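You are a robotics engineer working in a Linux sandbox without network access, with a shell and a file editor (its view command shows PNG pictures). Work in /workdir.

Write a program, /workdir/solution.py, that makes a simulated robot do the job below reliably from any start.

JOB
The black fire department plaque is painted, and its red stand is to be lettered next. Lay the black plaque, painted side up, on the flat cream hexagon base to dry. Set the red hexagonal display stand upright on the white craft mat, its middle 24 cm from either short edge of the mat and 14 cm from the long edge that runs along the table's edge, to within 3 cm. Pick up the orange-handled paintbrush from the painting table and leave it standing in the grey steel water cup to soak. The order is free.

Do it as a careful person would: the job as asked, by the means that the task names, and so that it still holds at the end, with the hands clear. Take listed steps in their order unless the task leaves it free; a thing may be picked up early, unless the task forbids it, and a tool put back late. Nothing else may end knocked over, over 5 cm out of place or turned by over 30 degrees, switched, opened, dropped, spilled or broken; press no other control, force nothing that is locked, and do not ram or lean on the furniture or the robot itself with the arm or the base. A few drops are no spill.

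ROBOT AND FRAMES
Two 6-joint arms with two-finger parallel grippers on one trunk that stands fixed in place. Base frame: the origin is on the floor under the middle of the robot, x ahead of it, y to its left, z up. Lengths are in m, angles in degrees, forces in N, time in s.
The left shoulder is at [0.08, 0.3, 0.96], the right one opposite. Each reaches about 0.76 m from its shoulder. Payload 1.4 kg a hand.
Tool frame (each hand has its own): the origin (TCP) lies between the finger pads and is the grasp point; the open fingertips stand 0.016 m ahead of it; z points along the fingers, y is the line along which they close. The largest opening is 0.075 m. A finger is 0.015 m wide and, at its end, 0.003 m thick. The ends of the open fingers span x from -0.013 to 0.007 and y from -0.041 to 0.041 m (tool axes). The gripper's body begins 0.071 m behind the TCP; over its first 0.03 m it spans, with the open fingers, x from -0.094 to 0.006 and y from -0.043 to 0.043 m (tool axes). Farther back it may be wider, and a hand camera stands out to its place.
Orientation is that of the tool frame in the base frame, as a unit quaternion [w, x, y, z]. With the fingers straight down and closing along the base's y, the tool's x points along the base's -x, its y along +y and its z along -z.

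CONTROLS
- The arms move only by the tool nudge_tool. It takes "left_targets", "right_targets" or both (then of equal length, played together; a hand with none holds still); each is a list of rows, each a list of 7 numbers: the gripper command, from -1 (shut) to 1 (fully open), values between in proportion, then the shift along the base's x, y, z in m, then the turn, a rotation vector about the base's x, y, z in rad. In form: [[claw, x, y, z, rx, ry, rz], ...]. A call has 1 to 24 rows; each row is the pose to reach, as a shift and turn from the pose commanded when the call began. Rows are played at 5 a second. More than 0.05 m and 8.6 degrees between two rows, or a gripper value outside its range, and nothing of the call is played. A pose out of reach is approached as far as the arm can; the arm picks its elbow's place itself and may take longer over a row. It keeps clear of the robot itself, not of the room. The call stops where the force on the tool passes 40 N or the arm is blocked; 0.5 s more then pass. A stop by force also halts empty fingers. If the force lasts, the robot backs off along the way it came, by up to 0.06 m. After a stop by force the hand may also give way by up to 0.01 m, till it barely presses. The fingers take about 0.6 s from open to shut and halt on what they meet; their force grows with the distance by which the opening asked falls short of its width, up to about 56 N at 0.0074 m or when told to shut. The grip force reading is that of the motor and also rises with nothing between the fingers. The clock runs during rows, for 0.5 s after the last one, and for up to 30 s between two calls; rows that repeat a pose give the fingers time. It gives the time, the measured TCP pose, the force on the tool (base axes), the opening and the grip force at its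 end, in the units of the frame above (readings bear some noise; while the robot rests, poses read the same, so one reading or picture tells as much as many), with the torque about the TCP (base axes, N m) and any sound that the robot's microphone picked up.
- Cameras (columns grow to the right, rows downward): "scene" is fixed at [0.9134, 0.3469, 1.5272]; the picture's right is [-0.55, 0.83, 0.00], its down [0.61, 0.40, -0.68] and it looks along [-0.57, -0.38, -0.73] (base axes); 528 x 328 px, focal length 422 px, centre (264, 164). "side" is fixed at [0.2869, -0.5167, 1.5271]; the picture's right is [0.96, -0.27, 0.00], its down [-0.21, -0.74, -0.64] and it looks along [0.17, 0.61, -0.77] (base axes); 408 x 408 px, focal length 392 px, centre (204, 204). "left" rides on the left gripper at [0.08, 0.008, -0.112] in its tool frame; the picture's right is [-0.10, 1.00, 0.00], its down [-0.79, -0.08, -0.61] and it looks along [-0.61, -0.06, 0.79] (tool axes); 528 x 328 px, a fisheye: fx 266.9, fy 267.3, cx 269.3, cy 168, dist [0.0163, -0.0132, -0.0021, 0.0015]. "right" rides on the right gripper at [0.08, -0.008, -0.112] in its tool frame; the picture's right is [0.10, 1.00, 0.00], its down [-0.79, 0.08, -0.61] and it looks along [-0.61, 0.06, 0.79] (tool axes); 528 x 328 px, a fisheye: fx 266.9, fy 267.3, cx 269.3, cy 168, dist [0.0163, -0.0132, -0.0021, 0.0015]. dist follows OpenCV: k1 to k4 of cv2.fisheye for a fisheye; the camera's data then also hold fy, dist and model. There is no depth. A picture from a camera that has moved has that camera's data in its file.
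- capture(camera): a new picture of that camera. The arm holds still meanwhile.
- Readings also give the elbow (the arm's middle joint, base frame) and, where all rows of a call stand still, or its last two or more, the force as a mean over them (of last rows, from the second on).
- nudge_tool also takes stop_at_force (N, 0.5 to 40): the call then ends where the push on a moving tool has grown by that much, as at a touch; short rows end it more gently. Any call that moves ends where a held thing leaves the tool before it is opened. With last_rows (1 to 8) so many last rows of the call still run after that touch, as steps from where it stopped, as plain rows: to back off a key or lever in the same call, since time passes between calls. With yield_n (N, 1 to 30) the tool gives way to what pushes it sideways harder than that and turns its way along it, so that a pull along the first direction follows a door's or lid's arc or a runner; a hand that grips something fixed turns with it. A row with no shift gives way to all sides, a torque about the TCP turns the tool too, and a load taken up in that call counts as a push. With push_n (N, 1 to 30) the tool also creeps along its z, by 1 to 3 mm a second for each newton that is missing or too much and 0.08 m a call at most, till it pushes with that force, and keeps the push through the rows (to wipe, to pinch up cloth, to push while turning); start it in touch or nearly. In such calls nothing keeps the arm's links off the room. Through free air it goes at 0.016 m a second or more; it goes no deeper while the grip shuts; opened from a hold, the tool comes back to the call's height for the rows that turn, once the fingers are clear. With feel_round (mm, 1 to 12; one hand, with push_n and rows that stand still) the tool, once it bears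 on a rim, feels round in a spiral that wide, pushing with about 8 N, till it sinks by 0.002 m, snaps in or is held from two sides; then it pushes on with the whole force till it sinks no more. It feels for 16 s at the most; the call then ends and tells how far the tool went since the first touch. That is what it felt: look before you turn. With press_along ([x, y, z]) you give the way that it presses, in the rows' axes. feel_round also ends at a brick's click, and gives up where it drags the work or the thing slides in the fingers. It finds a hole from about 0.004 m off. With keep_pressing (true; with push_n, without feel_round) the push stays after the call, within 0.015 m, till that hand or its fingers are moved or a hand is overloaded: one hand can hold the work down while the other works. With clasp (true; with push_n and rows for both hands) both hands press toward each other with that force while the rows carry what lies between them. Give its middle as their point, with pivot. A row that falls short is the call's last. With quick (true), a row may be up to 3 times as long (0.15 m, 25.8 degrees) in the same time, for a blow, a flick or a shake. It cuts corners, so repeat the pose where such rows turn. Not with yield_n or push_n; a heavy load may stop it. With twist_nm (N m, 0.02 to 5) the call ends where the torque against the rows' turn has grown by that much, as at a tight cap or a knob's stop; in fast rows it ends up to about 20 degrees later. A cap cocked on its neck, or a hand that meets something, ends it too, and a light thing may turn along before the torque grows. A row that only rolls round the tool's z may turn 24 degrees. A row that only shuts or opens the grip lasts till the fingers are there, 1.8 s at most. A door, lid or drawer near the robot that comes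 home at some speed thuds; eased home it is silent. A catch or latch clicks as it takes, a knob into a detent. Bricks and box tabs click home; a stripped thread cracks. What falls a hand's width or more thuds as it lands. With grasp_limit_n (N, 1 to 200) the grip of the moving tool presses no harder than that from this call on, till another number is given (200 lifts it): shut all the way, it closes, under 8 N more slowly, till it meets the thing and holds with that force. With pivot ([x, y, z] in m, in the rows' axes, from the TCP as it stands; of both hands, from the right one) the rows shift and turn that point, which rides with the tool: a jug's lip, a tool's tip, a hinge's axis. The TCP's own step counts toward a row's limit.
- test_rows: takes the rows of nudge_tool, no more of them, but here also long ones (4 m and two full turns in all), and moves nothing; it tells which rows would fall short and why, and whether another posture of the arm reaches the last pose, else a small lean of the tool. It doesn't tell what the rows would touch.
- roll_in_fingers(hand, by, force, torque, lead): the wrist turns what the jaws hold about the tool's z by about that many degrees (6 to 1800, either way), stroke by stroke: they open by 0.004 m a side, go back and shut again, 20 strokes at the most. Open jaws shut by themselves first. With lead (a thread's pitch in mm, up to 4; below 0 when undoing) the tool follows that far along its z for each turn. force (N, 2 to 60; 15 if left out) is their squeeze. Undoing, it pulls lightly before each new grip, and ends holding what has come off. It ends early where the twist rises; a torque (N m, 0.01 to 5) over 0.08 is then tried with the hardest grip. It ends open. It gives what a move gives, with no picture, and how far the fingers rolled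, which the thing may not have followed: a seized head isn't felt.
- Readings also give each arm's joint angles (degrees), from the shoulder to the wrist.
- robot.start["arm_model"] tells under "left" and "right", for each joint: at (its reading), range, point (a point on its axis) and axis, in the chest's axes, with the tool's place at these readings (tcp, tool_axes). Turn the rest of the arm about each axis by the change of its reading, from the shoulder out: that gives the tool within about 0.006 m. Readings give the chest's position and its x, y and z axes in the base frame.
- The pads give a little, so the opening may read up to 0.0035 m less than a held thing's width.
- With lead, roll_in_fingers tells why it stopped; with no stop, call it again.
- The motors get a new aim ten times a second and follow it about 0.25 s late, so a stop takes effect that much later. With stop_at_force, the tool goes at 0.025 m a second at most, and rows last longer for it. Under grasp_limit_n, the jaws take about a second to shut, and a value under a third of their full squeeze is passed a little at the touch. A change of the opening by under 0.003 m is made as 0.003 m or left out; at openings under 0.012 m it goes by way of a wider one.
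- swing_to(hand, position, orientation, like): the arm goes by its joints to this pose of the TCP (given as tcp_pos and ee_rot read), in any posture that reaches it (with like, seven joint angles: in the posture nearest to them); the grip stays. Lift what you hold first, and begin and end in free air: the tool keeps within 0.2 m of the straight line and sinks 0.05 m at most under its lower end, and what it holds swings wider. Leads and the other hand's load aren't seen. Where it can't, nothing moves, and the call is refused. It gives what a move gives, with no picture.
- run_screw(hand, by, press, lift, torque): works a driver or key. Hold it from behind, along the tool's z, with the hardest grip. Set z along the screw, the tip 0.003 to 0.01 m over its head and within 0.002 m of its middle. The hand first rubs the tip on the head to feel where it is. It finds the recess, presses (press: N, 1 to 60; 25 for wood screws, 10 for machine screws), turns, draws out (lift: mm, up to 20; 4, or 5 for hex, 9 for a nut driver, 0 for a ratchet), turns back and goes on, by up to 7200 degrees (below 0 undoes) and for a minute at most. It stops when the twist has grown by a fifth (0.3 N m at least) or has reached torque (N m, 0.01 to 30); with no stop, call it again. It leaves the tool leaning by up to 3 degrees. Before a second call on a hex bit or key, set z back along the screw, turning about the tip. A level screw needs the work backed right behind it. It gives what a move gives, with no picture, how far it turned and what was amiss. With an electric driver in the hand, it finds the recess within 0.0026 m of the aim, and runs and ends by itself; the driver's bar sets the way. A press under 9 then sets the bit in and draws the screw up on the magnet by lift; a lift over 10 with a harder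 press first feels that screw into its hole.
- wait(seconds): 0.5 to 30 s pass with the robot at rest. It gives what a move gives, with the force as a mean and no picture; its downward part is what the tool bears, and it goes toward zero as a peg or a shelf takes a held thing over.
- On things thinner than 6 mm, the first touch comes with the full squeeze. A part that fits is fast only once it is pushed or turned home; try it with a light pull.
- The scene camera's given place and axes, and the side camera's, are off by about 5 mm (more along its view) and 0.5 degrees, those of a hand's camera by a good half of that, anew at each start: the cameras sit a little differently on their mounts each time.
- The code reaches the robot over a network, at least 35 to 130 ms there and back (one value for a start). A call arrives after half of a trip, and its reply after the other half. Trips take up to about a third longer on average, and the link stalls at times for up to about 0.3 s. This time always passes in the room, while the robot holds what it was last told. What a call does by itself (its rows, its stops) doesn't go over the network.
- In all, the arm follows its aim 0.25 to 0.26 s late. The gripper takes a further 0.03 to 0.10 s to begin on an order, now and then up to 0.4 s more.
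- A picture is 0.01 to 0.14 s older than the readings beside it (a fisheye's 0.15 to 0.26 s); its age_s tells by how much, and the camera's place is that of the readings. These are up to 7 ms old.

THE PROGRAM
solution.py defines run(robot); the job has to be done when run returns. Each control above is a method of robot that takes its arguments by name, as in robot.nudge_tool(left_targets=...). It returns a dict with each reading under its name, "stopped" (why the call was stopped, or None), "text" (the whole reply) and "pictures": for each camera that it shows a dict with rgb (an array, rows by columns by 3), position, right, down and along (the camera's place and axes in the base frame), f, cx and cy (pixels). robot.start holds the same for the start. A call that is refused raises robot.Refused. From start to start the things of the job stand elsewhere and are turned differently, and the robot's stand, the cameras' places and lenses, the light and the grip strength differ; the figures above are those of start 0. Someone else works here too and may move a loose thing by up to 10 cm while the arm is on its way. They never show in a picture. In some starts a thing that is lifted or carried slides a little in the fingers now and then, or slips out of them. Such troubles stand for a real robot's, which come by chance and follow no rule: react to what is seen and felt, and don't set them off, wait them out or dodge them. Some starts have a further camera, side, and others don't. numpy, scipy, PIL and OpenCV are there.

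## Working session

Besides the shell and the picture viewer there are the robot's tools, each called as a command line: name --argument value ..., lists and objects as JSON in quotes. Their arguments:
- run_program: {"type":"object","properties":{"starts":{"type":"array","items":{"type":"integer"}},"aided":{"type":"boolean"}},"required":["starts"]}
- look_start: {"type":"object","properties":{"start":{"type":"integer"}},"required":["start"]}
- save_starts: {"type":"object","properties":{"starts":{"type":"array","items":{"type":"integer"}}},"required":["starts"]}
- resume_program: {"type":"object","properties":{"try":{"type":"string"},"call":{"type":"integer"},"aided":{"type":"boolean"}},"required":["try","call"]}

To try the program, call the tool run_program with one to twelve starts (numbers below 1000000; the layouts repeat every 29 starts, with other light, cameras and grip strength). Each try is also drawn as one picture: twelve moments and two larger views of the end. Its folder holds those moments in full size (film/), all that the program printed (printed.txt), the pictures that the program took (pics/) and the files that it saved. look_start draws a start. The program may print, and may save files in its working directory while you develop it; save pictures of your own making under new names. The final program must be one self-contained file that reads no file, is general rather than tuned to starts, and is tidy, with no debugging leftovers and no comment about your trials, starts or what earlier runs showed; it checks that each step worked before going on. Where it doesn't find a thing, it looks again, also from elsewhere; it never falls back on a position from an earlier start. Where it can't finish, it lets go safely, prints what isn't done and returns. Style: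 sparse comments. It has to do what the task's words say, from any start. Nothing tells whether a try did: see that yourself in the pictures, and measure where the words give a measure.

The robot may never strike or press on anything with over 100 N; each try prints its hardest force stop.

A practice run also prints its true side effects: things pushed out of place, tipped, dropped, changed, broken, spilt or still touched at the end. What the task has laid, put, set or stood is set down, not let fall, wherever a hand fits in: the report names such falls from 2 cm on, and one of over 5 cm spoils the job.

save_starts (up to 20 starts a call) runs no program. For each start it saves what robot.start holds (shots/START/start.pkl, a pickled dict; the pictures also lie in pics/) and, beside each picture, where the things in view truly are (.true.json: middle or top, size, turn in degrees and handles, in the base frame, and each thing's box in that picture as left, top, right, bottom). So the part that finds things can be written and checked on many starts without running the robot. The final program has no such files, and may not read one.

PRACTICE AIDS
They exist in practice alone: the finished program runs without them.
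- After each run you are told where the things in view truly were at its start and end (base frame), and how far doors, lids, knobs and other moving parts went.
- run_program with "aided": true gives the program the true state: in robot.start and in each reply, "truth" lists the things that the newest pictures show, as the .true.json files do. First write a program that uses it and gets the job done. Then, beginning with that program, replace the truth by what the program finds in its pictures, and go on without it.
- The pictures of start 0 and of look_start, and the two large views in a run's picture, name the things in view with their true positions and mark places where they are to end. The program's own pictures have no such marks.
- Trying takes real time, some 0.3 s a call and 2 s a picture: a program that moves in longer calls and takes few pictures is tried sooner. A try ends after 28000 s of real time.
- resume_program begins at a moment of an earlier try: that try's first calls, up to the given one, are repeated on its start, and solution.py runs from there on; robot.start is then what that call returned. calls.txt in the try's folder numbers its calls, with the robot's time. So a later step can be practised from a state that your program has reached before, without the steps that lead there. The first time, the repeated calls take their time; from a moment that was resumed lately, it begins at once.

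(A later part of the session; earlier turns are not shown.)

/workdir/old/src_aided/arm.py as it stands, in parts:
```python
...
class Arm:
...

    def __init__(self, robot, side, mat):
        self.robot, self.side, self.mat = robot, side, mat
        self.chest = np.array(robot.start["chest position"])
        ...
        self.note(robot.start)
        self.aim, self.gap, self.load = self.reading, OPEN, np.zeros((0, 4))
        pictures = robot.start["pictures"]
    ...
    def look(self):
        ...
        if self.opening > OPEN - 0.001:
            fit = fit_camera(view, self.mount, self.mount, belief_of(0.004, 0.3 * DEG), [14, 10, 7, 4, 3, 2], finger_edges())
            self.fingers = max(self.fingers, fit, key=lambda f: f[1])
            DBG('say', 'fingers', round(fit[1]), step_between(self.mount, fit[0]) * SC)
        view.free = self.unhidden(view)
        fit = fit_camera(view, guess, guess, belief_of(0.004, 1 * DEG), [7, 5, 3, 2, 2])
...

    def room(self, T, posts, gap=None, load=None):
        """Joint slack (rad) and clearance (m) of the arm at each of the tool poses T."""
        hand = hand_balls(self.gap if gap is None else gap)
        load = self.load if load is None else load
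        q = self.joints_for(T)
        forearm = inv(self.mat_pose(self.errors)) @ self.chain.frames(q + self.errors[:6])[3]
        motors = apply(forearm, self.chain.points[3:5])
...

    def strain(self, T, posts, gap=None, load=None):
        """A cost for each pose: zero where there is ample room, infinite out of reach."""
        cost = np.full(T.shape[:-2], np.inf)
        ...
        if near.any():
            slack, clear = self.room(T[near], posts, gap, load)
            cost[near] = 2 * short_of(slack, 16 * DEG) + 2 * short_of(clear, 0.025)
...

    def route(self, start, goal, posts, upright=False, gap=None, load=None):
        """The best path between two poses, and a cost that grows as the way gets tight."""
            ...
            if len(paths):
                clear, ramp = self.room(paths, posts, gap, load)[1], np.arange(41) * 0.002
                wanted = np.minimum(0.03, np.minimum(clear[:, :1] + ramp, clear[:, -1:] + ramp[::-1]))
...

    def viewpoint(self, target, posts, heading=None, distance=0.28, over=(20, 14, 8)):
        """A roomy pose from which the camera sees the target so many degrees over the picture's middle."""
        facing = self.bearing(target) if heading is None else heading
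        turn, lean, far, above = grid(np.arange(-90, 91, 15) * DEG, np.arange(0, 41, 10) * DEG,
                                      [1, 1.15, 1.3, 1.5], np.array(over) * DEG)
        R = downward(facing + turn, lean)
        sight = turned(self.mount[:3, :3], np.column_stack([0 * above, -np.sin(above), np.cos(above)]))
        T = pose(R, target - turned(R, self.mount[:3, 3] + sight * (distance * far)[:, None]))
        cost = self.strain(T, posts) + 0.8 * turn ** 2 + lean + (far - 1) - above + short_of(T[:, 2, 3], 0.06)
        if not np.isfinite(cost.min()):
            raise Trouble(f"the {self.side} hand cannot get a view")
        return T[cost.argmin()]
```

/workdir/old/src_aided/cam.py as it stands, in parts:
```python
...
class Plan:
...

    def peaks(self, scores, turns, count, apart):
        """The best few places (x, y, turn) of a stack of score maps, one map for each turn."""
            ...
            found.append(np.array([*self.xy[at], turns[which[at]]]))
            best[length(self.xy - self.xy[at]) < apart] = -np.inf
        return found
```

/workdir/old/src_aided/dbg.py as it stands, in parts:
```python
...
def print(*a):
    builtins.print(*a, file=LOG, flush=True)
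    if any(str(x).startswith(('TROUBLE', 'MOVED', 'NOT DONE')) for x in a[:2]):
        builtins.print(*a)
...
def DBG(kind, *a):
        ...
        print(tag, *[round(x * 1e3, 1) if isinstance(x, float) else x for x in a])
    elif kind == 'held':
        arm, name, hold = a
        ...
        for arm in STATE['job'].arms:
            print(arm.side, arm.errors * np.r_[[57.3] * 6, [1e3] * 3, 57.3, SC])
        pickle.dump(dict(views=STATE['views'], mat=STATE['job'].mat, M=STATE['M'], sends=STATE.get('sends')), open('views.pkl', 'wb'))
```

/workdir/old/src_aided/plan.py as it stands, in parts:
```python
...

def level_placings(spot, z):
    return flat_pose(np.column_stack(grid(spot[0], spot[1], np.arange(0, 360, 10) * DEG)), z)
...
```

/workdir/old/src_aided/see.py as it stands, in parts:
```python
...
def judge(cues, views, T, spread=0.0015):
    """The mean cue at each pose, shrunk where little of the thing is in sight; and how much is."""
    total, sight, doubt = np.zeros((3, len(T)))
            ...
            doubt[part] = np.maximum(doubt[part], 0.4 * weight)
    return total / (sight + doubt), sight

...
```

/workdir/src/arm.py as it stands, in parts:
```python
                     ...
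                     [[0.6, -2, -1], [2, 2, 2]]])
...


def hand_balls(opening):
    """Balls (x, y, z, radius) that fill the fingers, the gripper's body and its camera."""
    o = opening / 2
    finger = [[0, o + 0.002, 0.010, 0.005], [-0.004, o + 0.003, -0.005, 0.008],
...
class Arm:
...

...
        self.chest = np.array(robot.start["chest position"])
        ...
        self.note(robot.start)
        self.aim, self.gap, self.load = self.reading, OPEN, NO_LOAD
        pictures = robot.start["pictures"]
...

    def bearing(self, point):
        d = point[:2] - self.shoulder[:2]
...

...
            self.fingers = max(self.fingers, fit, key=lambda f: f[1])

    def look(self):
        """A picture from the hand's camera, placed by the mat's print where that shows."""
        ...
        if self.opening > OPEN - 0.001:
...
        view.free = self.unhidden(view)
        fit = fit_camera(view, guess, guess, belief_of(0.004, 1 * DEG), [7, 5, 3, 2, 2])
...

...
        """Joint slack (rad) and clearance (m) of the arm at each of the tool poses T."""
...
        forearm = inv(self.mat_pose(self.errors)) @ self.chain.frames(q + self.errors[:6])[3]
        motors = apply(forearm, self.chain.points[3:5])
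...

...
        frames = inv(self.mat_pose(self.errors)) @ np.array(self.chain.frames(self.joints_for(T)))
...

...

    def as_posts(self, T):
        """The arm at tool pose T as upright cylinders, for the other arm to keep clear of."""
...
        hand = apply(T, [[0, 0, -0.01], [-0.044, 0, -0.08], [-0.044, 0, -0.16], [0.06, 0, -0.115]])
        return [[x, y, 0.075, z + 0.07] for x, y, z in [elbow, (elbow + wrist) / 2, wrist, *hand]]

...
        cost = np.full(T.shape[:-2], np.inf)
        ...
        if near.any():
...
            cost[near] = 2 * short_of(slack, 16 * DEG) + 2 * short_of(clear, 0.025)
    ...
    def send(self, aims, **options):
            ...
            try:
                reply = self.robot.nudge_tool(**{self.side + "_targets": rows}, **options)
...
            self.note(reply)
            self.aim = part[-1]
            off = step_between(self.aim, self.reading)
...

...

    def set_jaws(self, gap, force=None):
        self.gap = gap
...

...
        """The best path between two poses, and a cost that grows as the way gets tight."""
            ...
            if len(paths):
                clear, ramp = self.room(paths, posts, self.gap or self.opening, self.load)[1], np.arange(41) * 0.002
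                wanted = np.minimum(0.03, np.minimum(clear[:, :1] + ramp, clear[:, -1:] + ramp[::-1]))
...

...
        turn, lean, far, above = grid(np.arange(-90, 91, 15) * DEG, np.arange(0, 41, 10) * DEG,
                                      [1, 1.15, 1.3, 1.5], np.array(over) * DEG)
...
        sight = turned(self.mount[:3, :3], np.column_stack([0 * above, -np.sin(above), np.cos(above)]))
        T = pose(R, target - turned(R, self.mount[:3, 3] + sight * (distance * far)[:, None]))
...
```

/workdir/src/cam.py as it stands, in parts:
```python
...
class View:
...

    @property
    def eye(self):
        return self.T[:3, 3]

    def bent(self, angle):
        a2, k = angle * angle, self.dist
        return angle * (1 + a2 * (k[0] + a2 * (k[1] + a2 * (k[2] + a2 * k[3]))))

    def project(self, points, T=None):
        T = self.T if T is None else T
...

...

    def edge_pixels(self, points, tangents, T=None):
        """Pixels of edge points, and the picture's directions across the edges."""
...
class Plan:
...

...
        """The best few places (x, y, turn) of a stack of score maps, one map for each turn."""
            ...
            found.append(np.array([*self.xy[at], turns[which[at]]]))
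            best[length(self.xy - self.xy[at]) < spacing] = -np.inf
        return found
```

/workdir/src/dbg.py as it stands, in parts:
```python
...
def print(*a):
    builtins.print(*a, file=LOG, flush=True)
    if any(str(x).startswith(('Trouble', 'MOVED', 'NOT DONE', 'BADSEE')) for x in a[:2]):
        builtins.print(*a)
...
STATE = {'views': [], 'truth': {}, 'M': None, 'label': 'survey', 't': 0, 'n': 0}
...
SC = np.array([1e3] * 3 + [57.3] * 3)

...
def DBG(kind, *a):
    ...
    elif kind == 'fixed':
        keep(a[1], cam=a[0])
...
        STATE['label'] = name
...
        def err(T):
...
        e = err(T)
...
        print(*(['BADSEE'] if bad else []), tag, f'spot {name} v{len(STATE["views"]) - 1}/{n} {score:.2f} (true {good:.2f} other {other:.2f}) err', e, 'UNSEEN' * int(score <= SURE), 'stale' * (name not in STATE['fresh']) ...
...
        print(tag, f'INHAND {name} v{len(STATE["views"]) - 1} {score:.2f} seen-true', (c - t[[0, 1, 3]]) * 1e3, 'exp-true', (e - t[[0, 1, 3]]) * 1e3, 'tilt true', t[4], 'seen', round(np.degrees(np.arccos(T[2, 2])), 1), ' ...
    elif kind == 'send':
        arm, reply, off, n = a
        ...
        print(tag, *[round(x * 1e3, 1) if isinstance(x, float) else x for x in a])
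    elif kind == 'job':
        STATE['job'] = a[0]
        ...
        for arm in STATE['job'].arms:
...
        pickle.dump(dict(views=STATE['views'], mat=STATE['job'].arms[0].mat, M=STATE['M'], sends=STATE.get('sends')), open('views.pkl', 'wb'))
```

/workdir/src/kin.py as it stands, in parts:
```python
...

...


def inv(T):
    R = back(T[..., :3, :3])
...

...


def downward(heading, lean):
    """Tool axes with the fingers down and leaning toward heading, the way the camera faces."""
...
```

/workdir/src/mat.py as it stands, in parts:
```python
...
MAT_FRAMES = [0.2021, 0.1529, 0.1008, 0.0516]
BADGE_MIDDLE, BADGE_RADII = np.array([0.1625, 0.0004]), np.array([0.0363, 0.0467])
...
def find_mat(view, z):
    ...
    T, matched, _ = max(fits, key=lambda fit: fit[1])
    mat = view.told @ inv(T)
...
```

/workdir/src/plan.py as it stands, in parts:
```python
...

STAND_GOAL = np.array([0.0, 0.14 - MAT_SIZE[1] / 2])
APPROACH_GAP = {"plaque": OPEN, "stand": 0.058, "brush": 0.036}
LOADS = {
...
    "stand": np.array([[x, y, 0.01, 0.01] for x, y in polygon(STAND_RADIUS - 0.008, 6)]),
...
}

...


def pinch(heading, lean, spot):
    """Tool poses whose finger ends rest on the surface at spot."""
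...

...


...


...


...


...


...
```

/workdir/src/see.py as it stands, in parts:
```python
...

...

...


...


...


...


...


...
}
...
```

View /workdir/tmp/m.png

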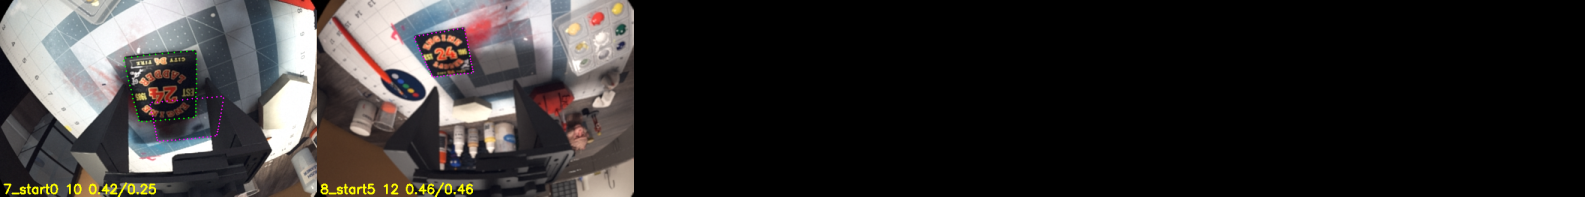

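```bash
cd /workdir; mkdir -p old; cp -r src old/src_aided; python - <<'E'
def sub(path, *pairs):
    s=open(path).read()
    for a,b in pairs:
        assert s.count(a)==1,(path,a,s.count(a))
        s=s.replace(a,b)
    open(path,'w').write(s)

sub('src/kin.py',
('''def inv(T):''','''def place_of(T):
    return np.array([T[0, 3], T[1, 3], np.arctan2(T[1, 0], T[0, 0])])


def inv(T):'''),
('''def downward(heading''','''def apart(A, B):
    """How far two poses differ, a turn counting as the shift of a point 6 cm out."""
    step = step_between(A, B)
    return np.maximum(length(step[..., :3]), 0.06 * length(step[..., 3:]))


def downward(heading'''))

sub('src/cam.py',
('''    def edge_pixels(self''','''    def hide(self, balls):
        balls = balls[(balls[:, :3] - self.eye) @ self.T[:3, 2] > 0.02]
        radii = 1.1 * self.f[0] * (balls[:, 3] + 0.002) / length(balls[:, :3] - self.eye)
        for (x, y), radius in zip(self.project(balls[:, :3]), radii):
            cv2.circle(self.free, (round(x), round(y)), round(radius), 0, -1)

    def edge_pixels(self'''),
('def peaks(self, scores, turns, count, apart):','def peaks(self, scores, turns, count, spacing):'),
('self.xy[at]) < apart]','self.xy[at]) < spacing]'))

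sub('src/mat.py',
('''    mat = view.told @ inv(T)
    return pose(rot(UP * np.arctan2(mat[1, 0], mat[0, 0])), mat[:3, 3]), T, matched''',
'''    mat = view.told @ inv(T)
    return flat_pose(place_of(mat), mat[2, 3]), T, matched'''))

sub('src/arm.py',
('''    def __init__(self, robot, side, mat):
        self.robot, self.side, self.mat = robot, side, mat''','''    def __init__(self, robot, side):
        self.robot, self.side, self.mat = robot, side, np.eye(4)'''),
('''    def bearing(self, point):''','''    @property
    def rest(self):
        return inv(self.mat) @ pose(downward(0, 0), self.chain.points[0] * [1, 1, 0] + self.chest * UP + [0.22, 0, 0.03])

    @property
    def parked(self):
        return apart(self.tool, self.rest) < 0.04

    def bearing(self, point):'''),
('''            fit = fit_camera(view, self.mount, self.mount, belief_of(0.004, 0.3 * DEG), [14, 10, 7, 4, 3, 2], finger_edges())
            self.fingers = max(self.fingers, fit, key=lambda f: f[1])
            DBG('say', 'fingers', round(fit[1]), step_between(self.mount, fit[0]) * SC)
''','''            self.fit_fingers(view)
'''),
('''    def look(self):''','''    def fit_fingers(self, view):
        """Find how the camera sits on its mount from the outline of the open fingers."""
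        for x, y in product((0, -0.004, 0.004), repeat=2):
            fit = fit_camera(view, shifted(self.mount, [x, y, 0]), self.mount, belief_of(0.004, 0.3 * DEG),
                             [12, 9, 6, 4, 3, 2], finger_edges())
            self.fingers = max(self.fingers, fit, key=lambda f: f[1])

    def look(self):'''),
('''    def as_posts(self, T):
        """The arm at tool pose T as upright cylinders, for the other arm to keep clear of."""
        frames = inv(self.mat_pose(self.errors)) @ np.array(self.chain.frames(self.joints_for(T)))
        elbow, wrist = (apply(frames[k], self.chain.points[k:k + 1])[0] for k in (2, 3))
''','''    def joints_at(self, T):
        """Where shoulder, elbow and wrist are at the tool pose T."""
        frames = inv(self.mat_pose(self.errors)) @ np.array(self.chain.frames(self.joints_for(T)))
        return apply(frames[1:4], self.chain.points[1:4, None])[:, 0]

    def body(self):
        """Balls that fill the arm and what it carries."""
        joints, hand = self.joints_at(self.tool), np.vstack([hand_balls(self.opening), self.load])
        links = np.linspace(joints[:2], joints[1:], 8).reshape(-1, 3)
        return np.column_stack([np.vstack([links, apply(self.tool, hand[:, :3])]), np.r_[[0.05] * 16, hand[:, 3]]])

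    def as_posts(self, T):
        """The arm at tool pose T as upright cylinders, for the other arm to keep clear of."""
        _, elbow, wrist = self.joints_at(T)
'''),
('''            reply = self.robot.nudge_tool(**{self.side + "_targets": rows}, **options)
''','''            try:
                reply = self.robot.nudge_tool(**{self.side + "_targets": rows}, **options)
            except self.robot.Refused as refusal:
                raise Trouble(f"a move of the {self.side} arm was refused: {refusal}") from refusal
'''),
('''    def set_jaws(self''','''    def rise(self, height, pace=0.02):
        self.slide(shifted(self.tool, UP * height), pace)

    def set_jaws(self'''),
('''    def viewpoint(self, target, posts, heading=None, distance=0.28, over=(20, 14, 8)):
        """A roomy pose from which the camera sees the target so many degrees over the picture's middle."""
        facing = self.bearing(target) if heading is None else heading
''','''    def viewpoint(self, target, posts, aside=0.0, distance=0.3, over=(20, 14, 8)):
        """Cost and pose of a view with the target so many degrees over the picture's middle."""
'''),
('R = downward(facing + turn, lean)','R = downward(self.bearing(target) + aside + turn, lean)'),
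('''        cost = self.strain(T, posts) + 0.8 * turn ** 2 + lean + (far - 1) - above + short_of(T[:, 2, 3], 0.06)
        if not np.isfinite(cost.min()):
            raise Trouble(f"the {self.side} hand cannot get a view")
        return T[cost.argmin()]''','''        cost = self.strain(T, posts + [LOW_THINGS]) + 0.8 * turn ** 2 + lean + (far - 1) - above
        return cost.min(), T[cost.argmin()]'''),
('''

def hand_balls(opening):''','''LOW_THINGS = [0, 0, 2, 0.1]


def hand_balls(opening):'''))

s=open('src/see.py').read()
a=s.index('def handle_cues'); b=s.index('def bristle_cues')
s=s[:a]+'''def handle_cues(view, T, spread, count=6, end=HANDLE_ENDS[1]):
    points = on_brush(T, np.linspace(HANDLE_ENDS[0] + 0.008, end - 0.008, count))
    return soft(ridge(view, "red", points, T[:, None, :3, 0], 0.005 + spread), 0.2)


def brush_cues(view, T, spread):
    if spread > 0.004:
        return handle_cues(view, T, spread)
    inward = np.array([1, -1]) * np.array([[1], [2], [4]]) * spread
    inside, outside = (view.tone("red", on_brush(T, (HANDLE_ENDS + k * inward).ravel())) for k in (1, -1))
    return np.concatenate([handle_cues(view, T, spread - 0.001, 16), soft(inside - outside, 0.2)], -1)


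def soaking_cues(view, T, spread):
    """The part of the handle that sticks out of the cup."""
    return handle_cues(view, T, spread, 10, -0.01)


'''+s[b:]
a=s.index('def refine')
s=s[:a]+'''def refine(cues, views, start, moves):
    """Hill-climb from a pose by the given small steps, which are in the thing's own frame."""
    T, tries = start, np.column_stack(grid(*[[0, -1, 1, -2, 2]] * len(moves))) @ moves
    for scale, spread in ((3.5, 0.004), (1.8, 0.0025), (1, 0.0015), (0.4, 0.0015)):
        for _ in range(3):
            poses = T @ nudged(np.eye(4), tries * scale)
            scores = judge(cues, views, poses, spread)
            best = np.argmax(scores - 2 * apart(start, poses))
            T = poses[best]
            if best == 0:
                break
    return T, scores[best]


# Its cues, their period round the upright, the step in turn for a search, the cues that tell its way round.
Kind = namedtuple("Kind", "cues period step marks")
KINDS = {
    "plaque": Kind(plaque_cues, 180 * DEG, 15 * DEG, None),
    "base": Kind(base_cues, 60 * DEG, 15 * DEG, None),
    "stand": Kind(stand_cues, 60 * DEG, 15 * DEG, frame_cues),
    "brush": Kind(brush_cues, 180 * DEG, 5 * DEG, bristle_cues),
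    "cup": Kind(cup_cues, 360 * DEG, 360 * DEG, None),
}


def about_middle(name, turns):
    """Turns of a thing round the upright through the middle of what shows of it."""
    middle = pose(np.eye(3), [np.mean(HANDLE_ENDS) if name == "brush" else 0, 0, 0])
    return middle @ flat_pose(along(turns, UP)) @ inv(middle)


def follow_up(name, views, T):
    """The pose that fits best near T, and its score."""
    moves = np.diag([0.001, 0.001, 0, 0, 0, 0 if name == "cup" else KINDS[name].step / 9])
    return refine(KINDS[name].cues, views, T, moves[moves.any(1)])


def search(name, views, area):
    """The best fitting poses of a thing on the table within the area, with their scores."""
    kind, step = KINDS[name], 0.004 if name == "brush" else 0.007
    cells = flat_pose(np.column_stack(grid(*(np.arange(a, b, step) for a, b in area.T), 0.0)))
    if name == "brush":
        red = judge(lambda view, T, _: view.tone("red", on_brush(T, [np.mean(HANDLE_ENDS)])), views, cells)
        cells = cells[np.argsort(-red)[:600]]
    poses = (cells[:, None] @ about_middle(name, np.arange(0, kind.period - 0.01, kind.step))).reshape(-1, 4, 4)
    scores, fits = judge(kind.cues, views, poses, 0.005), []
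    for _ in range(5):
        best = poses[scores.argmax()]
        fits.append(follow_up(name, views, best))
        scores[length(poses[:, :3, 3] - best[:3, 3]) < 0.015] = -1
    return fits


def oriented(name, views, T, last):
    """Of the poses with the same outline, the one that the finer marks and the last pose speak for."""
    kind = KINDS[name]
    ways = T @ about_middle(name, np.arange(0, 6.28, kind.period))
    scores = 0.05 * ways[:, :3, 0] @ (np.zeros(3) if last is None else last[:3, 0])
    DBG('marks', name, ways, judge(kind.marks, views, ways) if kind.marks else None)
    return ways[np.argmax(scores + (judge(kind.marks, views, ways) if kind.marks else 0))]


def brush_on_tip(cup, toward, slant, spin, at_rim):
    """Brush poses with the tip on the cup's floor and the handle so far off its middle at the rim."""
    R = rot(along(toward, UP)) @ rot(along(slant + np.pi / 2, [0, 1, 0])) @ rot(along(spin, [1, 0, 0]))
    tip = cup[:3, 3] + 0.003 * UP + level(toward) * (at_rim - CUP_RIM * np.tan(slant))[:, None]
    return pose(R, tip - turned(R, [BRUSH_LENGTH / 2, 0, BRUSH_RADIUS]))


def search_cup(views, cup):
    """The best fitting pose of the brush leaning in the cup, and its score."""
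    poses = brush_on_tip(cup, *grid(np.arange(0, 360, 2) * DEG, np.arange(20, 44, 2) * DEG, 0, [0.033, 0.037, 0.041]))
    scores = judge(soaking_cues, views, poses)
    return poses[scores.argmax()], scores.max()


def search_hand(views, tool, hold):
    """The best fitting pose of the held brush, which may have slid or swung in the fingers."""
    swing, slide = grid(np.arange(-45, 46, 3) * DEG, np.arange(-0.02, 0.021, 0.01))
    poses = tool @ pose(rot(along(swing, [0, 1, 0])), 0) @ inv(hold) @ pose(np.eye(3), along(slide, [1, 0, 0]))
    scores = judge(handle_cues, views, poses, 0.005) - 0.1 * abs(swing) - 2 * abs(slide)
    return refine(brush_cues, views, poses[scores.argmax()], np.diag([0.0015] * 3 + [0, 0.6 * DEG, 0])[[0, 1, 2, 4]])
'''
s=s.replace('''    """The mean cue at each pose, shrunk where little of the thing is in sight; and how much is."""''','''    """The mean cue at each pose, shrunk where little of the thing is in sight."""''').replace("return total / (sight + doubt), sight","return total / (sight + doubt)")
open('src/see.py','w').write(s)

s=open('src/plan.py').read()
a=s.index('PLAQUE = ('); b=s.index('def pinch')
s=s[:a]+'''STAND_GOAL = np.array([0.0, 0.14 - MAT_SIZE[1] / 2])
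APPROACH_GAP = {"plaque": OPEN, "stand": 0.058, "brush": 0.036}
LOADS = {
    "plaque": np.column_stack(grid(np.linspace(-0.024, 0.024, 4), np.linspace(-0.03, 0.03, 5), 0.006, 0.008)),
    "stand": np.array([[x, y, 0.01, 0.01] for x, y in polygon(STAND_RADIUS - 0.008, 6)]),
    "brush": np.column_stack(grid(np.linspace(-0.09, 0.09, 7), 0, BRUSH_RADIUS, BRUSH_RADIUS)),
}

# Poses to put a thing at, a cost for each, the height of the way in, and what stands about there.
Goals = namedtuple("Goals", "poses costs rise posts")
Carry = namedtuple("Carry", "cost arm hold placing")


'''+s[b:]
a=s.index('def level_placings')
s=s[:a]+'''def level_goals(x, y, z, posts):
    return Goals(flat_pose(np.column_stack(grid(x, y, np.arange(0, 360, 10) * DEG)), z), 0, 0.028, posts)


def stand_goals(posts):
    """The stand's spot, or one close by if something else is in the way."""
    spots = np.column_stack(grid(*(np.linspace(-0.018, 0.018, 9) + a for a in STAND_GOAL), 0))
    room = np.min([post_gap(spots, np.array(post)) for post in posts], 0) - STAND_RADIUS
    best = np.argmin(4 * short_of(room, 0.015) + (length(spots[:, :2] - STAND_GOAL) / 0.025) ** 2)
    if room[best] < -0.004:
        raise Trouble("the stand's place is not free")
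    return level_goals(*spots[best], posts)


def cup_goals(cup, posts):
    toward, slant, spin = grid(np.arange(0, 360, 30) * DEG, np.array([10, 16, 22]) * DEG, np.arange(0, 360, 15) * DEG)
    poses = brush_on_tip(cup, toward, slant, spin, 0.6 * CUP_RIM * np.tan(slant))
    return Goals(poses, 8 * (slant - 18 * DEG) ** 2, 0.115, posts)


def relay_goals(arms, onward):
    """Places on the mat's free middle for the brush, each with the cost of going on from there."""
    poses = flat_pose(np.column_stack(grid(np.arange(0, 0.15, 0.035), np.arange(-0.09, 0.04, 0.03), np.arange(0, 360, 20) * DEG)))
    points = apply(poses, LOADS["brush"][:, :3])
    inside = -box_gap(points[..., :2], [-0.07, -0.16], [0.215, 0.16])
    poses = poses[np.min([inside] + [post_gap(points, np.array(p)) for p in onward.posts], (0, 2)) > 0.015]
    costs = np.full(len(poses), np.inf)
    for arm, (hold, awkward) in product(arms, zip(*holds_for("brush"))):
        last = placing_costs(arm, "brush", hold, onward).min()
        if last < 3:
            costs = np.minimum(costs, last + awkward + grasp_costs(arm, "brush", poses @ hold, onward.posts))
    return Goals(poses, costs, 0.028, onward.posts)


def grasp_costs(arm, name, T, posts):
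    gap = APPROACH_GAP[name]
    return arm.strain(T, posts, gap) + 0.5 * arm.strain(hover(T, 0.055), posts, gap)


def placing_costs(arm, name, hold, goals):
    T, gap = goals.poses @ hold, APPROACH_GAP[name]
    cost = arm.strain(T, goals.posts, gap)
    some = np.isfinite(cost)
    cost[some] += 0.5 * arm.strain(shifted(T[some], UP * goals.rise), goals.posts, gap)
    return cost + goals.costs


def plan_placing(arm, name, hold, start, goals):
    """The cheapest way to put down a thing that is held so, coming from the tool pose `start`."""
    swing = arm.joints_for(goals.poses @ hold) - arm.joints_for(start)
    cost = placing_costs(arm, name, hold, goals) + 0.05 * length(swing) ** 2
    return Carry(cost.min(), arm, hold, goals.poses[cost.argmin()])


def plan_carry(arms, name, thing, posts, goals, relay=False):
    """The cheapest way to pick the thing up and take it to one of the goals."""
    holds, awkward = holds_for(name, relay)
    best = Carry(np.inf, None, None, None)
    for arm in arms:
        first = grasp_costs(arm, name, thing @ holds, posts) + awkward
        for k in np.argsort(first):
            if first[k] >= best.cost or not len(goals.poses):
                break
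            carry = plan_placing(arm, name, holds[k], thing @ holds[k], goals)
            if first[k] + carry.cost < best.cost:
                best = carry._replace(cost=first[k] + carry.cost)
    return best
'''
open('src/plan.py','w').write(s)

sub('src/arm.py',
('''    def strain(self, T, posts, gap=None, load=None):
        """A cost for each pose: zero where there is ample room, infinite out of reach."""''','''    def strain(self, T, posts, gap=OPEN):
        """A cost for each pose of the bare hand: zero with ample room, infinite out of reach."""'''),
('slack, clear = self.room(T[near], posts, gap, load)','slack, clear = self.room(T[near], posts, gap, NO_LOAD)'),
('''    def room(self, T, posts, gap=None, load=None):''','''    def room(self, T, posts, gap, load):'''),
('''        hand = hand_balls(self.gap if gap is None else gap)
        load = self.load if load is None else load
        q = self.joints_for(T)
''','''        hand, q = hand_balls(gap), self.joints_for(T)
'''),
('def route(self, start, goal, posts, upright=False, gap=None, load=None):','def route(self, start, goal, posts, upright):'),
('self.room(paths, posts, gap, load)[1]','self.room(paths, posts, self.gap or self.opening, self.load)[1]'),
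('self.reading, OPEN, np.zeros((0, 4))','self.reading, OPEN, NO_LOAD'),
('LOW_THINGS = [0, 0, 2, 0.1]\n','LOW_THINGS = [0, 0, 2, 0.1]\nNO_LOAD = np.zeros((0, 4))\n'))
E
cat > src/job.py <<'E'


# ---------------------------------------------------------------- the job

TASKS = {"plaque": "laying the plaque on the base", "brush": "standing the brush in the cup",
         "stand": "setting the stand on its place"}
GRIP_FORCE = {"plaque": 25, "stand": 18, "brush": 25}
HELD_WIDTH = {"plaque": (0.055, 0.065), "stand": (0.022, 0.036), "brush": (0.0015, 0.011)}
BULK = {"plaque": (0.045, PLAQUE[2]), "base": (BASE_RADIUS, BASE_HEIGHT),
        "stand": (STAND_RADIUS, STAND_HEIGHT), "cup": (CUP_RADIUS, CUP_RIM)}
SURE, STAYING_BONUS, TOO_COSTLY = 0.2, 0.1, 6

# First looks of each hand: target, turn aside, and whether the fingers are to show against the mat.
SURVEY = {"left": [(0, 0, 0, False), (0, 0, 0.2, True), (0.07, 0.06, 0.6, False), (-0.03, 0.08, -0.2, False)],
          "right": [(0.1, 0, 0, False), (0.04, 0, 0.2, True), (0.25, -0.04, 0, False), (0.34, -0.05, 1, False)]}
LOOKOUTS = [(0.02, -0.03), (0.2, -0.06), (0.38, -0.07), (0.08, 0.08), (-0.12, 0.06)]


class Watch:
    """Both arms, the fixed cameras, and what they have seen of the things."""

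    def __init__(self, robot):
        self.robot, self.at, self.cameras = robot, {}, {}
        self.arms = [Arm(robot, side) for side in ("left", "right")]
        self.held = None

    def other(self, arm):
        return self.arms[arm is self.arms[0]]

    def soaking(self):
        return "brush" in self.at and self.at["brush"][2, 0] < -0.5

    def posts(self, *but):
        """The things on the table as upright cylinders (x, y, radius, height)."""
        at = {name: T for name, T in self.at.items() if name not in but and name != self.held}
        posts = [[*at[name][:2, 3], radius, at[name][2, 3] + height] for name, (radius, height) in BULK.items() if name in at]
        if "brush" in at and self.soaking():
            posts.append([*self.at["cup"][:2, 3], 0.09, 0.16])
        elif "brush" in at:
            posts += [[x, y, 0.01, 0.009] for x, y, _ in on_brush(at["brush"], np.linspace(-0.08, 0.08, 6))]
        return posts

    def in_the_way(self, arm):
        other = self.other(arm)
        return self.posts() + ([] if other.parked else other.as_posts(other.tool))

    def park(self, arm):
        if not arm.parked:
            arm.travel(arm.rest, self.in_the_way(arm))

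    def place_mat(self):
        names = [camera for camera in ("scene", "side") if camera in self.robot.start["pictures"]]
        views = {camera: View(self.robot.capture(camera=camera)["pictures"][camera]) for camera in names}
        for z in TABLE_HEIGHTS:
            fits = {camera: find_mat(view, z) for camera, view in views.items()}
            mats = np.array([mat for mat, _, matched in fits.values() if matched > MAT_MATCHED])
            if len(mats):
                mat = nudged(mats[0], step_between(mats[0], mats).mean(0))
                for arm in self.arms:
                    arm.mat = mat
                for camera, (_, T, matched) in fits.items():
                    self.cameras[camera] = (T, matched) if matched > MAT_MATCHED else (inv(mat) @ views[camera].told, 0)
                return True
        return False

    def fixed_views(self):
        views = []
        for camera, (T, matched) in self.cameras.items():
            view = View(self.robot.capture(camera=camera)["pictures"][camera])
            view.T = T
            for arm in self.arms:
                view.hide(arm.body())
            fit = fit_camera(view, T, inv(self.arms[0].mat) @ view.told, belief_of(0.03, 1 * DEG), [5, 4, 3, 2, 2])
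            view.T, matched = self.cameras[camera] = max((T, matched), fit[:2], key=lambda f: f[1])
            DBG('fixed', camera, view, matched)
            if matched > MAT_MATCHED:
                views.append(view)
        return views

    def look(self, arm):
        view = arm.look()
        view.hide(self.other(arm).body())
        DBG('masked', view)
        return view

    def survey(self):
        """Find the mat, calibrate both arms on it and get a first idea of where the things are."""
        for _ in range(3):
            for arm, outward in zip(self.arms, (0.04, -0.04)):
                arm.slide(shifted(arm.tool, [0, outward, 0.06]), 0.02)
            if self.place_mat():
                break
        else:
            raise Trouble("the mat is not to be seen")
        views = []
        for arm in self.arms:
            for x, y, aside, fingers in SURVEY[arm.side]:
                cost, T = arm.viewpoint(np.array([x, y, 0]), [], aside, *((0.27, [-2]) if fingers else ()))
                if cost < TOO_COSTLY:
                    arm.travel(T, [LOW_THINGS])
                    views.append(self.look(arm))
            arm.travel(arm.rest, [LOW_THINGS])
        views += self.fixed_views()
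        for name in KINDS:
            self.spot(name, views)

    def spot(self, name, views, reach=1.0):
        """Note where these views show the thing, within reach of its last place; False if nowhere."""
        last = self.at.get(name)
        area = WORKTOP if last is None else np.clip(last[:2, 3] + [[-reach], [reach]], *WORKTOP)
        fits = search(name, views, area)
        if last is not None:
            heights = (0, BASE_HEIGHT) if name == "plaque" and self.over_base(last, 0.045) else (0,)
            fits += [follow_up(name, views, flat_pose(place_of(last), z)) for z in heights]
        if name == "brush" and "cup" in self.at and reach > 0.5:
            fits.append(search_cup(views, self.at["cup"]))
        stays = [last is not None and length(T[:2, 3] - last[:2, 3]) < 0.02 for T, _ in fits]
        T, score = fits[np.argmax([score + STAYING_BONUS * near for (_, score), near in zip(fits, stays)])]
        DBG('spot', name, fits, T, score, len(views))
        if score > SURE:
            self.at[name] = oriented(name, views, T, last) if T[2, 2] > 0.99 else T
        return score > SURE

    def over_base(self, T, within):
        return "base" in self.at and length(T[:2, 3] - self.at["base"][:2, 3]) < within

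    def inspect(self, target, aside):
        """Views of a point from the free hand that gets there best and from the fixed cameras."""
        options = [(*arm.viewpoint(target, self.posts(), aside), arm) for arm in self.arms]
        cost, T, arm = min(options, key=lambda option: option[0] + 0.3 * option[2].parked)
        if cost > TOO_COSTLY:
            return self.fixed_views()
        self.park(self.other(arm))
        arm.gap = OPEN
        arm.travel(T, self.posts())
        return [self.look(arm)] + self.fixed_views()

    def find(self, name):
        """Look from more and more places until the thing is seen from close by."""
        lookouts = [np.array([x, y, 0]) for x, y in LOOKOUTS]
        if name in self.at:
            lookouts = [self.at[name][:3, 3]] * 2 + lookouts
        for aside in np.resize([0, 0.7, -0.7], 9):
            target = lookouts.pop(0)
            lookouts.append(target)
            if self.spot(name, self.inspect(target, aside)):
                if length(self.at[name][:2, 3] - target[:2]) < 0.04:
                    return
                lookouts.insert(0, self.at[name][:3, 3])
        raise Trouble(f"the {name} is not to be seen")

    def unmoved(self, name, views, within):
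        last = self.at[name]
        return self.spot(name, views, 0.13) and apart(last, self.at[name]) < within


class Job(Watch):
    """The three steps, each one checked by eye and tried again if it did not work."""

    def is_done(self, name):
        T = self.at[name]
        if name == "plaque":
            return T[2, 3] > BASE_HEIGHT / 2 and self.over_base(T, 0.018)
        return self.soaking() if name == "brush" else length(T[:2, 3] - STAND_GOAL) < 0.026

    def plan(self, name, goals, relay=False):
        support = "base" if self.at[name][2, 3] > BASE_HEIGHT / 2 else None
        return plan_carry(self.arms, name, self.at[name], self.posts(name, support), goals, relay)

    def pick(self, name, carry):
        """Close in on the thing, looking again at each stage, then grip and lift it."""
        cost, arm, hold, _ = carry
        DBG('plan', name, *carry)
        if cost > TOO_COSTLY:
            raise Trouble(f"the {name} is out of reach")
        self.park(self.other(arm))
        arm.gap = APPROACH_GAP[name]
        arm.travel(hover(self.at[name] @ hold, 0.06), self.posts())
        self.check_unmoved(arm, name, 0.015)
        arm.slide(hover(self.at[name] @ hold, 0.028))
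        self.check_unmoved(arm, name, 0.01)
        grasp = self.at[name] @ hold
        if name == "stand":
            for height in (0.02, 0.008, 0):
                arm.slide(shifted(grasp, UP * height))
        elif arm.touch_down(grasp, 0.003, 0.009 if grasp[2, 3] < 0.022 else 0) > 0.006:
            raise Trouble(f"something is in the way beside the {name}")
        DBG('at', arm, grasp)
        self.check_unmoved(arm, name, 0.012)
        arm.set_jaws(0, GRIP_FORCE[name])
        self.held, self.hold = name, inv(self.at[name]) @ arm.tool
        arm.load = load_in_tool(name, self.hold)
        self.check_hold(arm)
        arm.slide(shifted(grasp, UP * 0.025), 0.008)
        self.check_hold(arm)

    def check_unmoved(self, arm, name, within):
        if not self.unmoved(name, [self.look(arm)], within):
            raise Trouble(f"the {name} is not where it was")

    def check_hold(self, arm):
        DBG('say', 'opening', arm.opening)
        if not HELD_WIDTH[self.held][0] < arm.opening < HELD_WIDTH[self.held][1]:
            raise Trouble(f"the {self.held} is not right in the fingers")

    def bring_over(self, arm, goals):
        """Carry the held thing to just above the handiest of the goals, and give that one."""
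        cost, _, _, placing = plan_placing(arm, self.held, self.hold, arm.tool, goals)
        DBG('plan', self.held, cost, arm, self.hold, placing)
        if cost > TOO_COSTLY:
            raise Trouble(f"the {self.held} cannot be put down as it is held")
        flat = placing[2, 2] > 0.99
        arm.travel(shifted(placing @ self.hold, UP * goals.rise), self.in_the_way(arm), flat, 0.018)
        self.check_hold(arm)
        if flat and self.held != "brush":
            T, score = follow_up(self.held, [self.look(arm)], arm.tool @ inv(self.hold))
            DBG('inhand', arm, self.held, self.hold, T, score)
            if score > SURE:
                self.hold = inv(T) @ arm.tool
        return placing

    def watch(self, arm, target, goal):
        """Bring the idle hand to where it sees the target while the other one works at the goal."""
        watcher = self.other(arm)
        posts = self.posts() + arm.as_posts(arm.tool) + arm.as_posts(goal)
        cost, T = watcher.viewpoint(target, posts)
        DBG('say', 'watch', watcher.side, round(cost, 2).__repr__())
        if cost < TOO_COSTLY:
            watcher.travel(T, posts)

    def second_opinion(self, arm):
        return [self.look(self.other(arm))] + self.fixed_views()

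    def let_go(self, arm, z=0.0):
        """Open the fingers and take the hand away from the thing, which is at rest."""
        name, T = self.held, arm.tool @ inv(self.hold)
        arm.set_jaws(min(OPEN, arm.opening + 0.008))
        arm.set_jaws(APPROACH_GAP[name])
        self.held, arm.load = None, NO_LOAD
        if T[2, 0] < -0.5:
            self.at[name] = T
            arm.slide(shifted(arm.tool, -0.05 * arm.tool[:3, 2] + 0.01 * UP), 0.01)
            arm.rise(0.07)
        else:
            self.at[name] = flat_pose(place_of(T), z)
            arm.rise(0.02, 0.008)
            arm.slide(hover(arm.tool, 0.045))

    def put_down(self, arm, placing):
        """Lower the held thing until it bears on its support, and let it go."""
        height = arm.touch_down(placing @ self.hold, 0.008)
        DBG('at', arm, placing @ self.hold)
        if not -0.008 < height < 0.02:
            raise Trouble(f"the {self.held} did not come to rest where it should")
        self.check_hold(arm)
        self.let_go(arm, placing[2, 3])

    def lay_plaque(self):
        def goals():
            return level_goals(*self.at["base"][:2, 3], BASE_HEIGHT, self.posts("plaque", "base"))

        self.find("base")
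        carry = self.plan("plaque", goals())
        self.pick("plaque", carry)
        arm = carry.arm
        for _ in range(3):
            placing = self.bring_over(arm, goals())
            self.watch(arm, placing[:3, 3], placing @ self.hold)
            self.spot("base", self.second_opinion(arm), 0.13)
            self.park(self.other(arm))
            if self.over_base(placing, 0.012):
                placing = pose(placing[:3, :3], self.at["base"][:3, 3] + UP * BASE_HEIGHT)
                return self.put_down(arm, placing)
        raise Trouble("the base keeps moving")

    def set_stand(self):
        goals = stand_goals(self.posts("stand"))
        carry = self.plan("stand", goals)
        self.pick("stand", carry)
        self.put_down(carry.arm, self.bring_over(carry.arm, goals))

    def soak_brush(self):
        def goals():
            return cup_goals(self.at["cup"], self.posts("brush"))

        self.find("cup")
        carry = self.plan("brush", goals())
        if carry.cost > 1.2:
            stops = relay_goals(self.arms, goals())
            relay = self.plan("brush", stops, True)
            if relay.cost < carry.cost + 0.5:
                self.pick("brush", relay)
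                self.put_down(relay.arm, self.bring_over(relay.arm, stops))
                carry = self.plan("brush", goals())
        self.pick("brush", carry)
        arm = carry.arm
        for _ in range(4):
            placing, cup = self.bring_over(arm, goals()), self.at["cup"]
            self.watch(arm, cup[:3, 3] + 0.09 * UP, placing @ self.hold)
            if self.dip(arm, placing, cup):
                return self.let_go(arm)
            self.park(self.other(arm))
        raise Trouble("the brush does not get into the cup")

    def dip(self, arm, placing, cup):
        """Lower the brush to the cup's floor; False, with the brush above the cup, if it would miss."""
        views, above = self.second_opinion(arm), arm.tool
        T, score = search_hand(views, above, self.hold)
        DBG('inhand', arm, "brush", self.hold, T, score)
        if score > SURE:
            self.hold = inv(T) @ above
            arm.load = load_in_tool("brush", self.hold)
        self.spot("cup", views, 0.13)
        placing = shifted(placing, self.at["cup"][:3, 3] - cup[:3, 3])
        goal, cup = placing @ self.hold, self.at["cup"]
        if apart(shifted(goal, UP * (above - goal)[2, 3]), above) > 0.025:
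            return False
        arm.settle(shifted(goal, UP * 0.11), 0.003)
        arm.slide(shifted(goal, UP * 0.05))
        height = arm.touch_down(goal, 0.008)
        DBG('at', arm, goal)
        self.check_hold(arm)
        self.spot("cup", self.second_opinion(arm), 0.13)
        if height < 0.03 and apart(cup, self.at["cup"]) < 0.02:
            return True
        arm.slide(above)
        return False

    def recover(self):
        """Put back whatever is held, and get both hands clear of the table."""
        for arm in self.arms:
            if len(arm.load) and arm.opening > 0.0015:
                self.put_back(arm)
            elif arm.tool[2, 3] < 0.1:
                arm.rise(0.05, 0.012)
            if len(arm.load):
                self.held, arm.load = None, NO_LOAD
                arm.set_jaws(OPEN)

    def put_back(self, arm):
        origin = self.at[self.held]
        goal = origin @ self.hold
        if apart(arm.tool, goal) > 0.01:
            if length(arm.tool[:2, 3] - goal[:2, 3]) > 0.01:
                arm.rise(0.12 if self.held == "brush" and 0.06 < arm.tool[2, 3] < 0.2 else 0.02)
                self.park(self.other(arm))
                arm.travel(shifted(goal, UP * 0.028), self.posts(), self.held != "brush", 0.018)
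            arm.touch_down(goal, 0.008)
        self.let_go(arm, origin[2, 3])

    def see_to(self, name, step):
        """Work on one thing until it is seen in its place; gives the number of tries, or None."""
        for tries in range(6):
            try:
                self.find(name)
                if self.is_done(name):
                    return tries
                if tries < 5:
                    step()
            except Trouble as trouble:
                print(f"Trouble: {trouble}")
                self.recover()
        return None

    def work(self):
        self.survey()
        steps = {"plaque": self.lay_plaque, "brush": self.soak_brush, "stand": self.set_stand}
        for _ in range(3):
            results = {name: self.see_to(name, step) for name, step in steps.items()}
            if not any(results.values()):
                break
        for arm in self.arms:
            self.park(arm)
        return [name for name, tries in results.items() if tries is None]


def run(robot):
    robot = Spy(robot)  # DBG(
    job = Job(robot)
    DBG('job', job)
    try:
        for name in job.work():
            print("NOT DONE", TASKS[name])
    finally:
        DBG('end')
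E
sed -i 's/^MAT_FRAMES = /MAT_MATCHED = 220\nMAT_FRAMES = /' src/mat.py
python - <<'E'
s=open('/workdir/src/dbg.py').read()
s=s.replace("('TROUBLE', 'MOVED', 'NOT DONE')","('Trouble', 'MOVED', 'NOT DONE', 'BADSEE')")
s=s.replace("""        keep(a[1], cam=a[0])
""","""        keep(a[1], cam=a[0])
    elif kind == 'masked':
        STATE['views'][-1]['free'] = cv2.imencode('.png', a[0].free.astype(np.uint8))[1]
    elif kind == 'spot':
        name, fits, T, score, n = a
        STATE['label'] = name
        t = STATE['truth'].get(name)
        def err(T):
            if t is None: return np.zeros(4)
            c = apply(T, [[0, 0, HALF[name]]])[0]
            d = c - t[[0, 1, 3]]
            if name == 'brush' and T[2, 2] > 0.99 and T[:3, 0] @ level(t[2]) < 0:
                d = d - 0.04 * T[:3, 0]
            return np.r_[d * 1e3, np.degrees(wrap(place_of(T)[2] - t[2], KINDS[name].period)) * (name != 'cup' and T[2, 2] > 0.99)]
        e = err(T)
        other = max([s for X, s in fits if length(err(X)[:3]) > 20 or abs(err(X)[2]) > 10] + [0])
        good = max([s for X, s in fits if length(err(X)[:3]) <= 10] + [0])
        bad = length(e[:3]) > (15 if T[2, 2] < 0.99 else 8) and score > SURE
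        print(*(['BADSEE'] if bad else []), tag, f'spot {name} v{len(STATE["views"]) - 1}/{n} {score:.2f} (true {good:.2f} other {other:.2f}) err', e, 'UNSEEN' * int(score <= SURE), 'stale' * (name not in STATE['fresh']))
        STATE['spot'] = t
    elif kind == 'marks':
        name, ways, scores = a
        t = STATE['spot']
        if scores is not None and t is not None:
            k = np.argmax(ways[:, :3, 0] @ level(t[2]))
            print('        marks', np.roll(scores, -k) * 100)
    elif kind == 'inhand':
        arm, name, hold, T, score = a
        t, E = STATE['truth'][name], arm.tool @ inv(hold)
        c, e = (apply(X, [[0, 0, HALF[name]]])[0] for X in (T, E))
        STATE['views'][-1].update(held=(name, E, T))
        print(tag, f'INHAND {name} v{len(STATE["views"]) - 1} {score:.2f} seen-true', (c - t[[0, 1, 3]]) * 1e3, 'exp-true', (e - t[[0, 1, 3]]) * 1e3, 'tilt true', t[4], 'seen', round(np.degrees(np.arccos(T[2, 2])), 1), 'exp', round(np.degrees(np.arccos(E[2, 2])), 1))
""")
a=s.index("    elif kind == 'held':"); b=s.index("    elif kind == 'job':")
s=s[:a]+s[b:]
s=s.replace("SC = np","HALF = {'plaque': 0.002, 'stand': 0.037, 'brush': 0.0045, 'base': 0.007, 'cup': 0.043}\nSC = np")
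s=s.replace("mat=STATE['job'].mat","mat=STATE['job'].arms[0].mat")
s=s.replace("print(arm.side, arm.errors * np.r_[[57.3] * 6, [1e3] * 3, 57.3, SC])","print(arm.side, arm.errors * np.r_[[57.3] * 6, [1e3] * 3, 57.3, SC], 'fingers', round(arm.fingers[1]))")
open('/workdir/src/dbg.py','w').write(s)
E
cat > build.sh <<'E'
#!/bin/bash
cd /workdir
if [ "$1" = final ]; then cat src/{kin,cam,mat,arm,see,plan,job}.py | grep -v 'DBG(' > solution.py; else cat src/{kin,cam,mat,arm,see,plan,job,dbg}.py > solution.py; fi
python -c "import solution" && wc -l solution.py
E
chmod +x build.sh; ./build.sh; python -m pyflakes solution.py 2>&1 | head
```

```text
1598 solution.py
python3.13: No module named pyflakes
```

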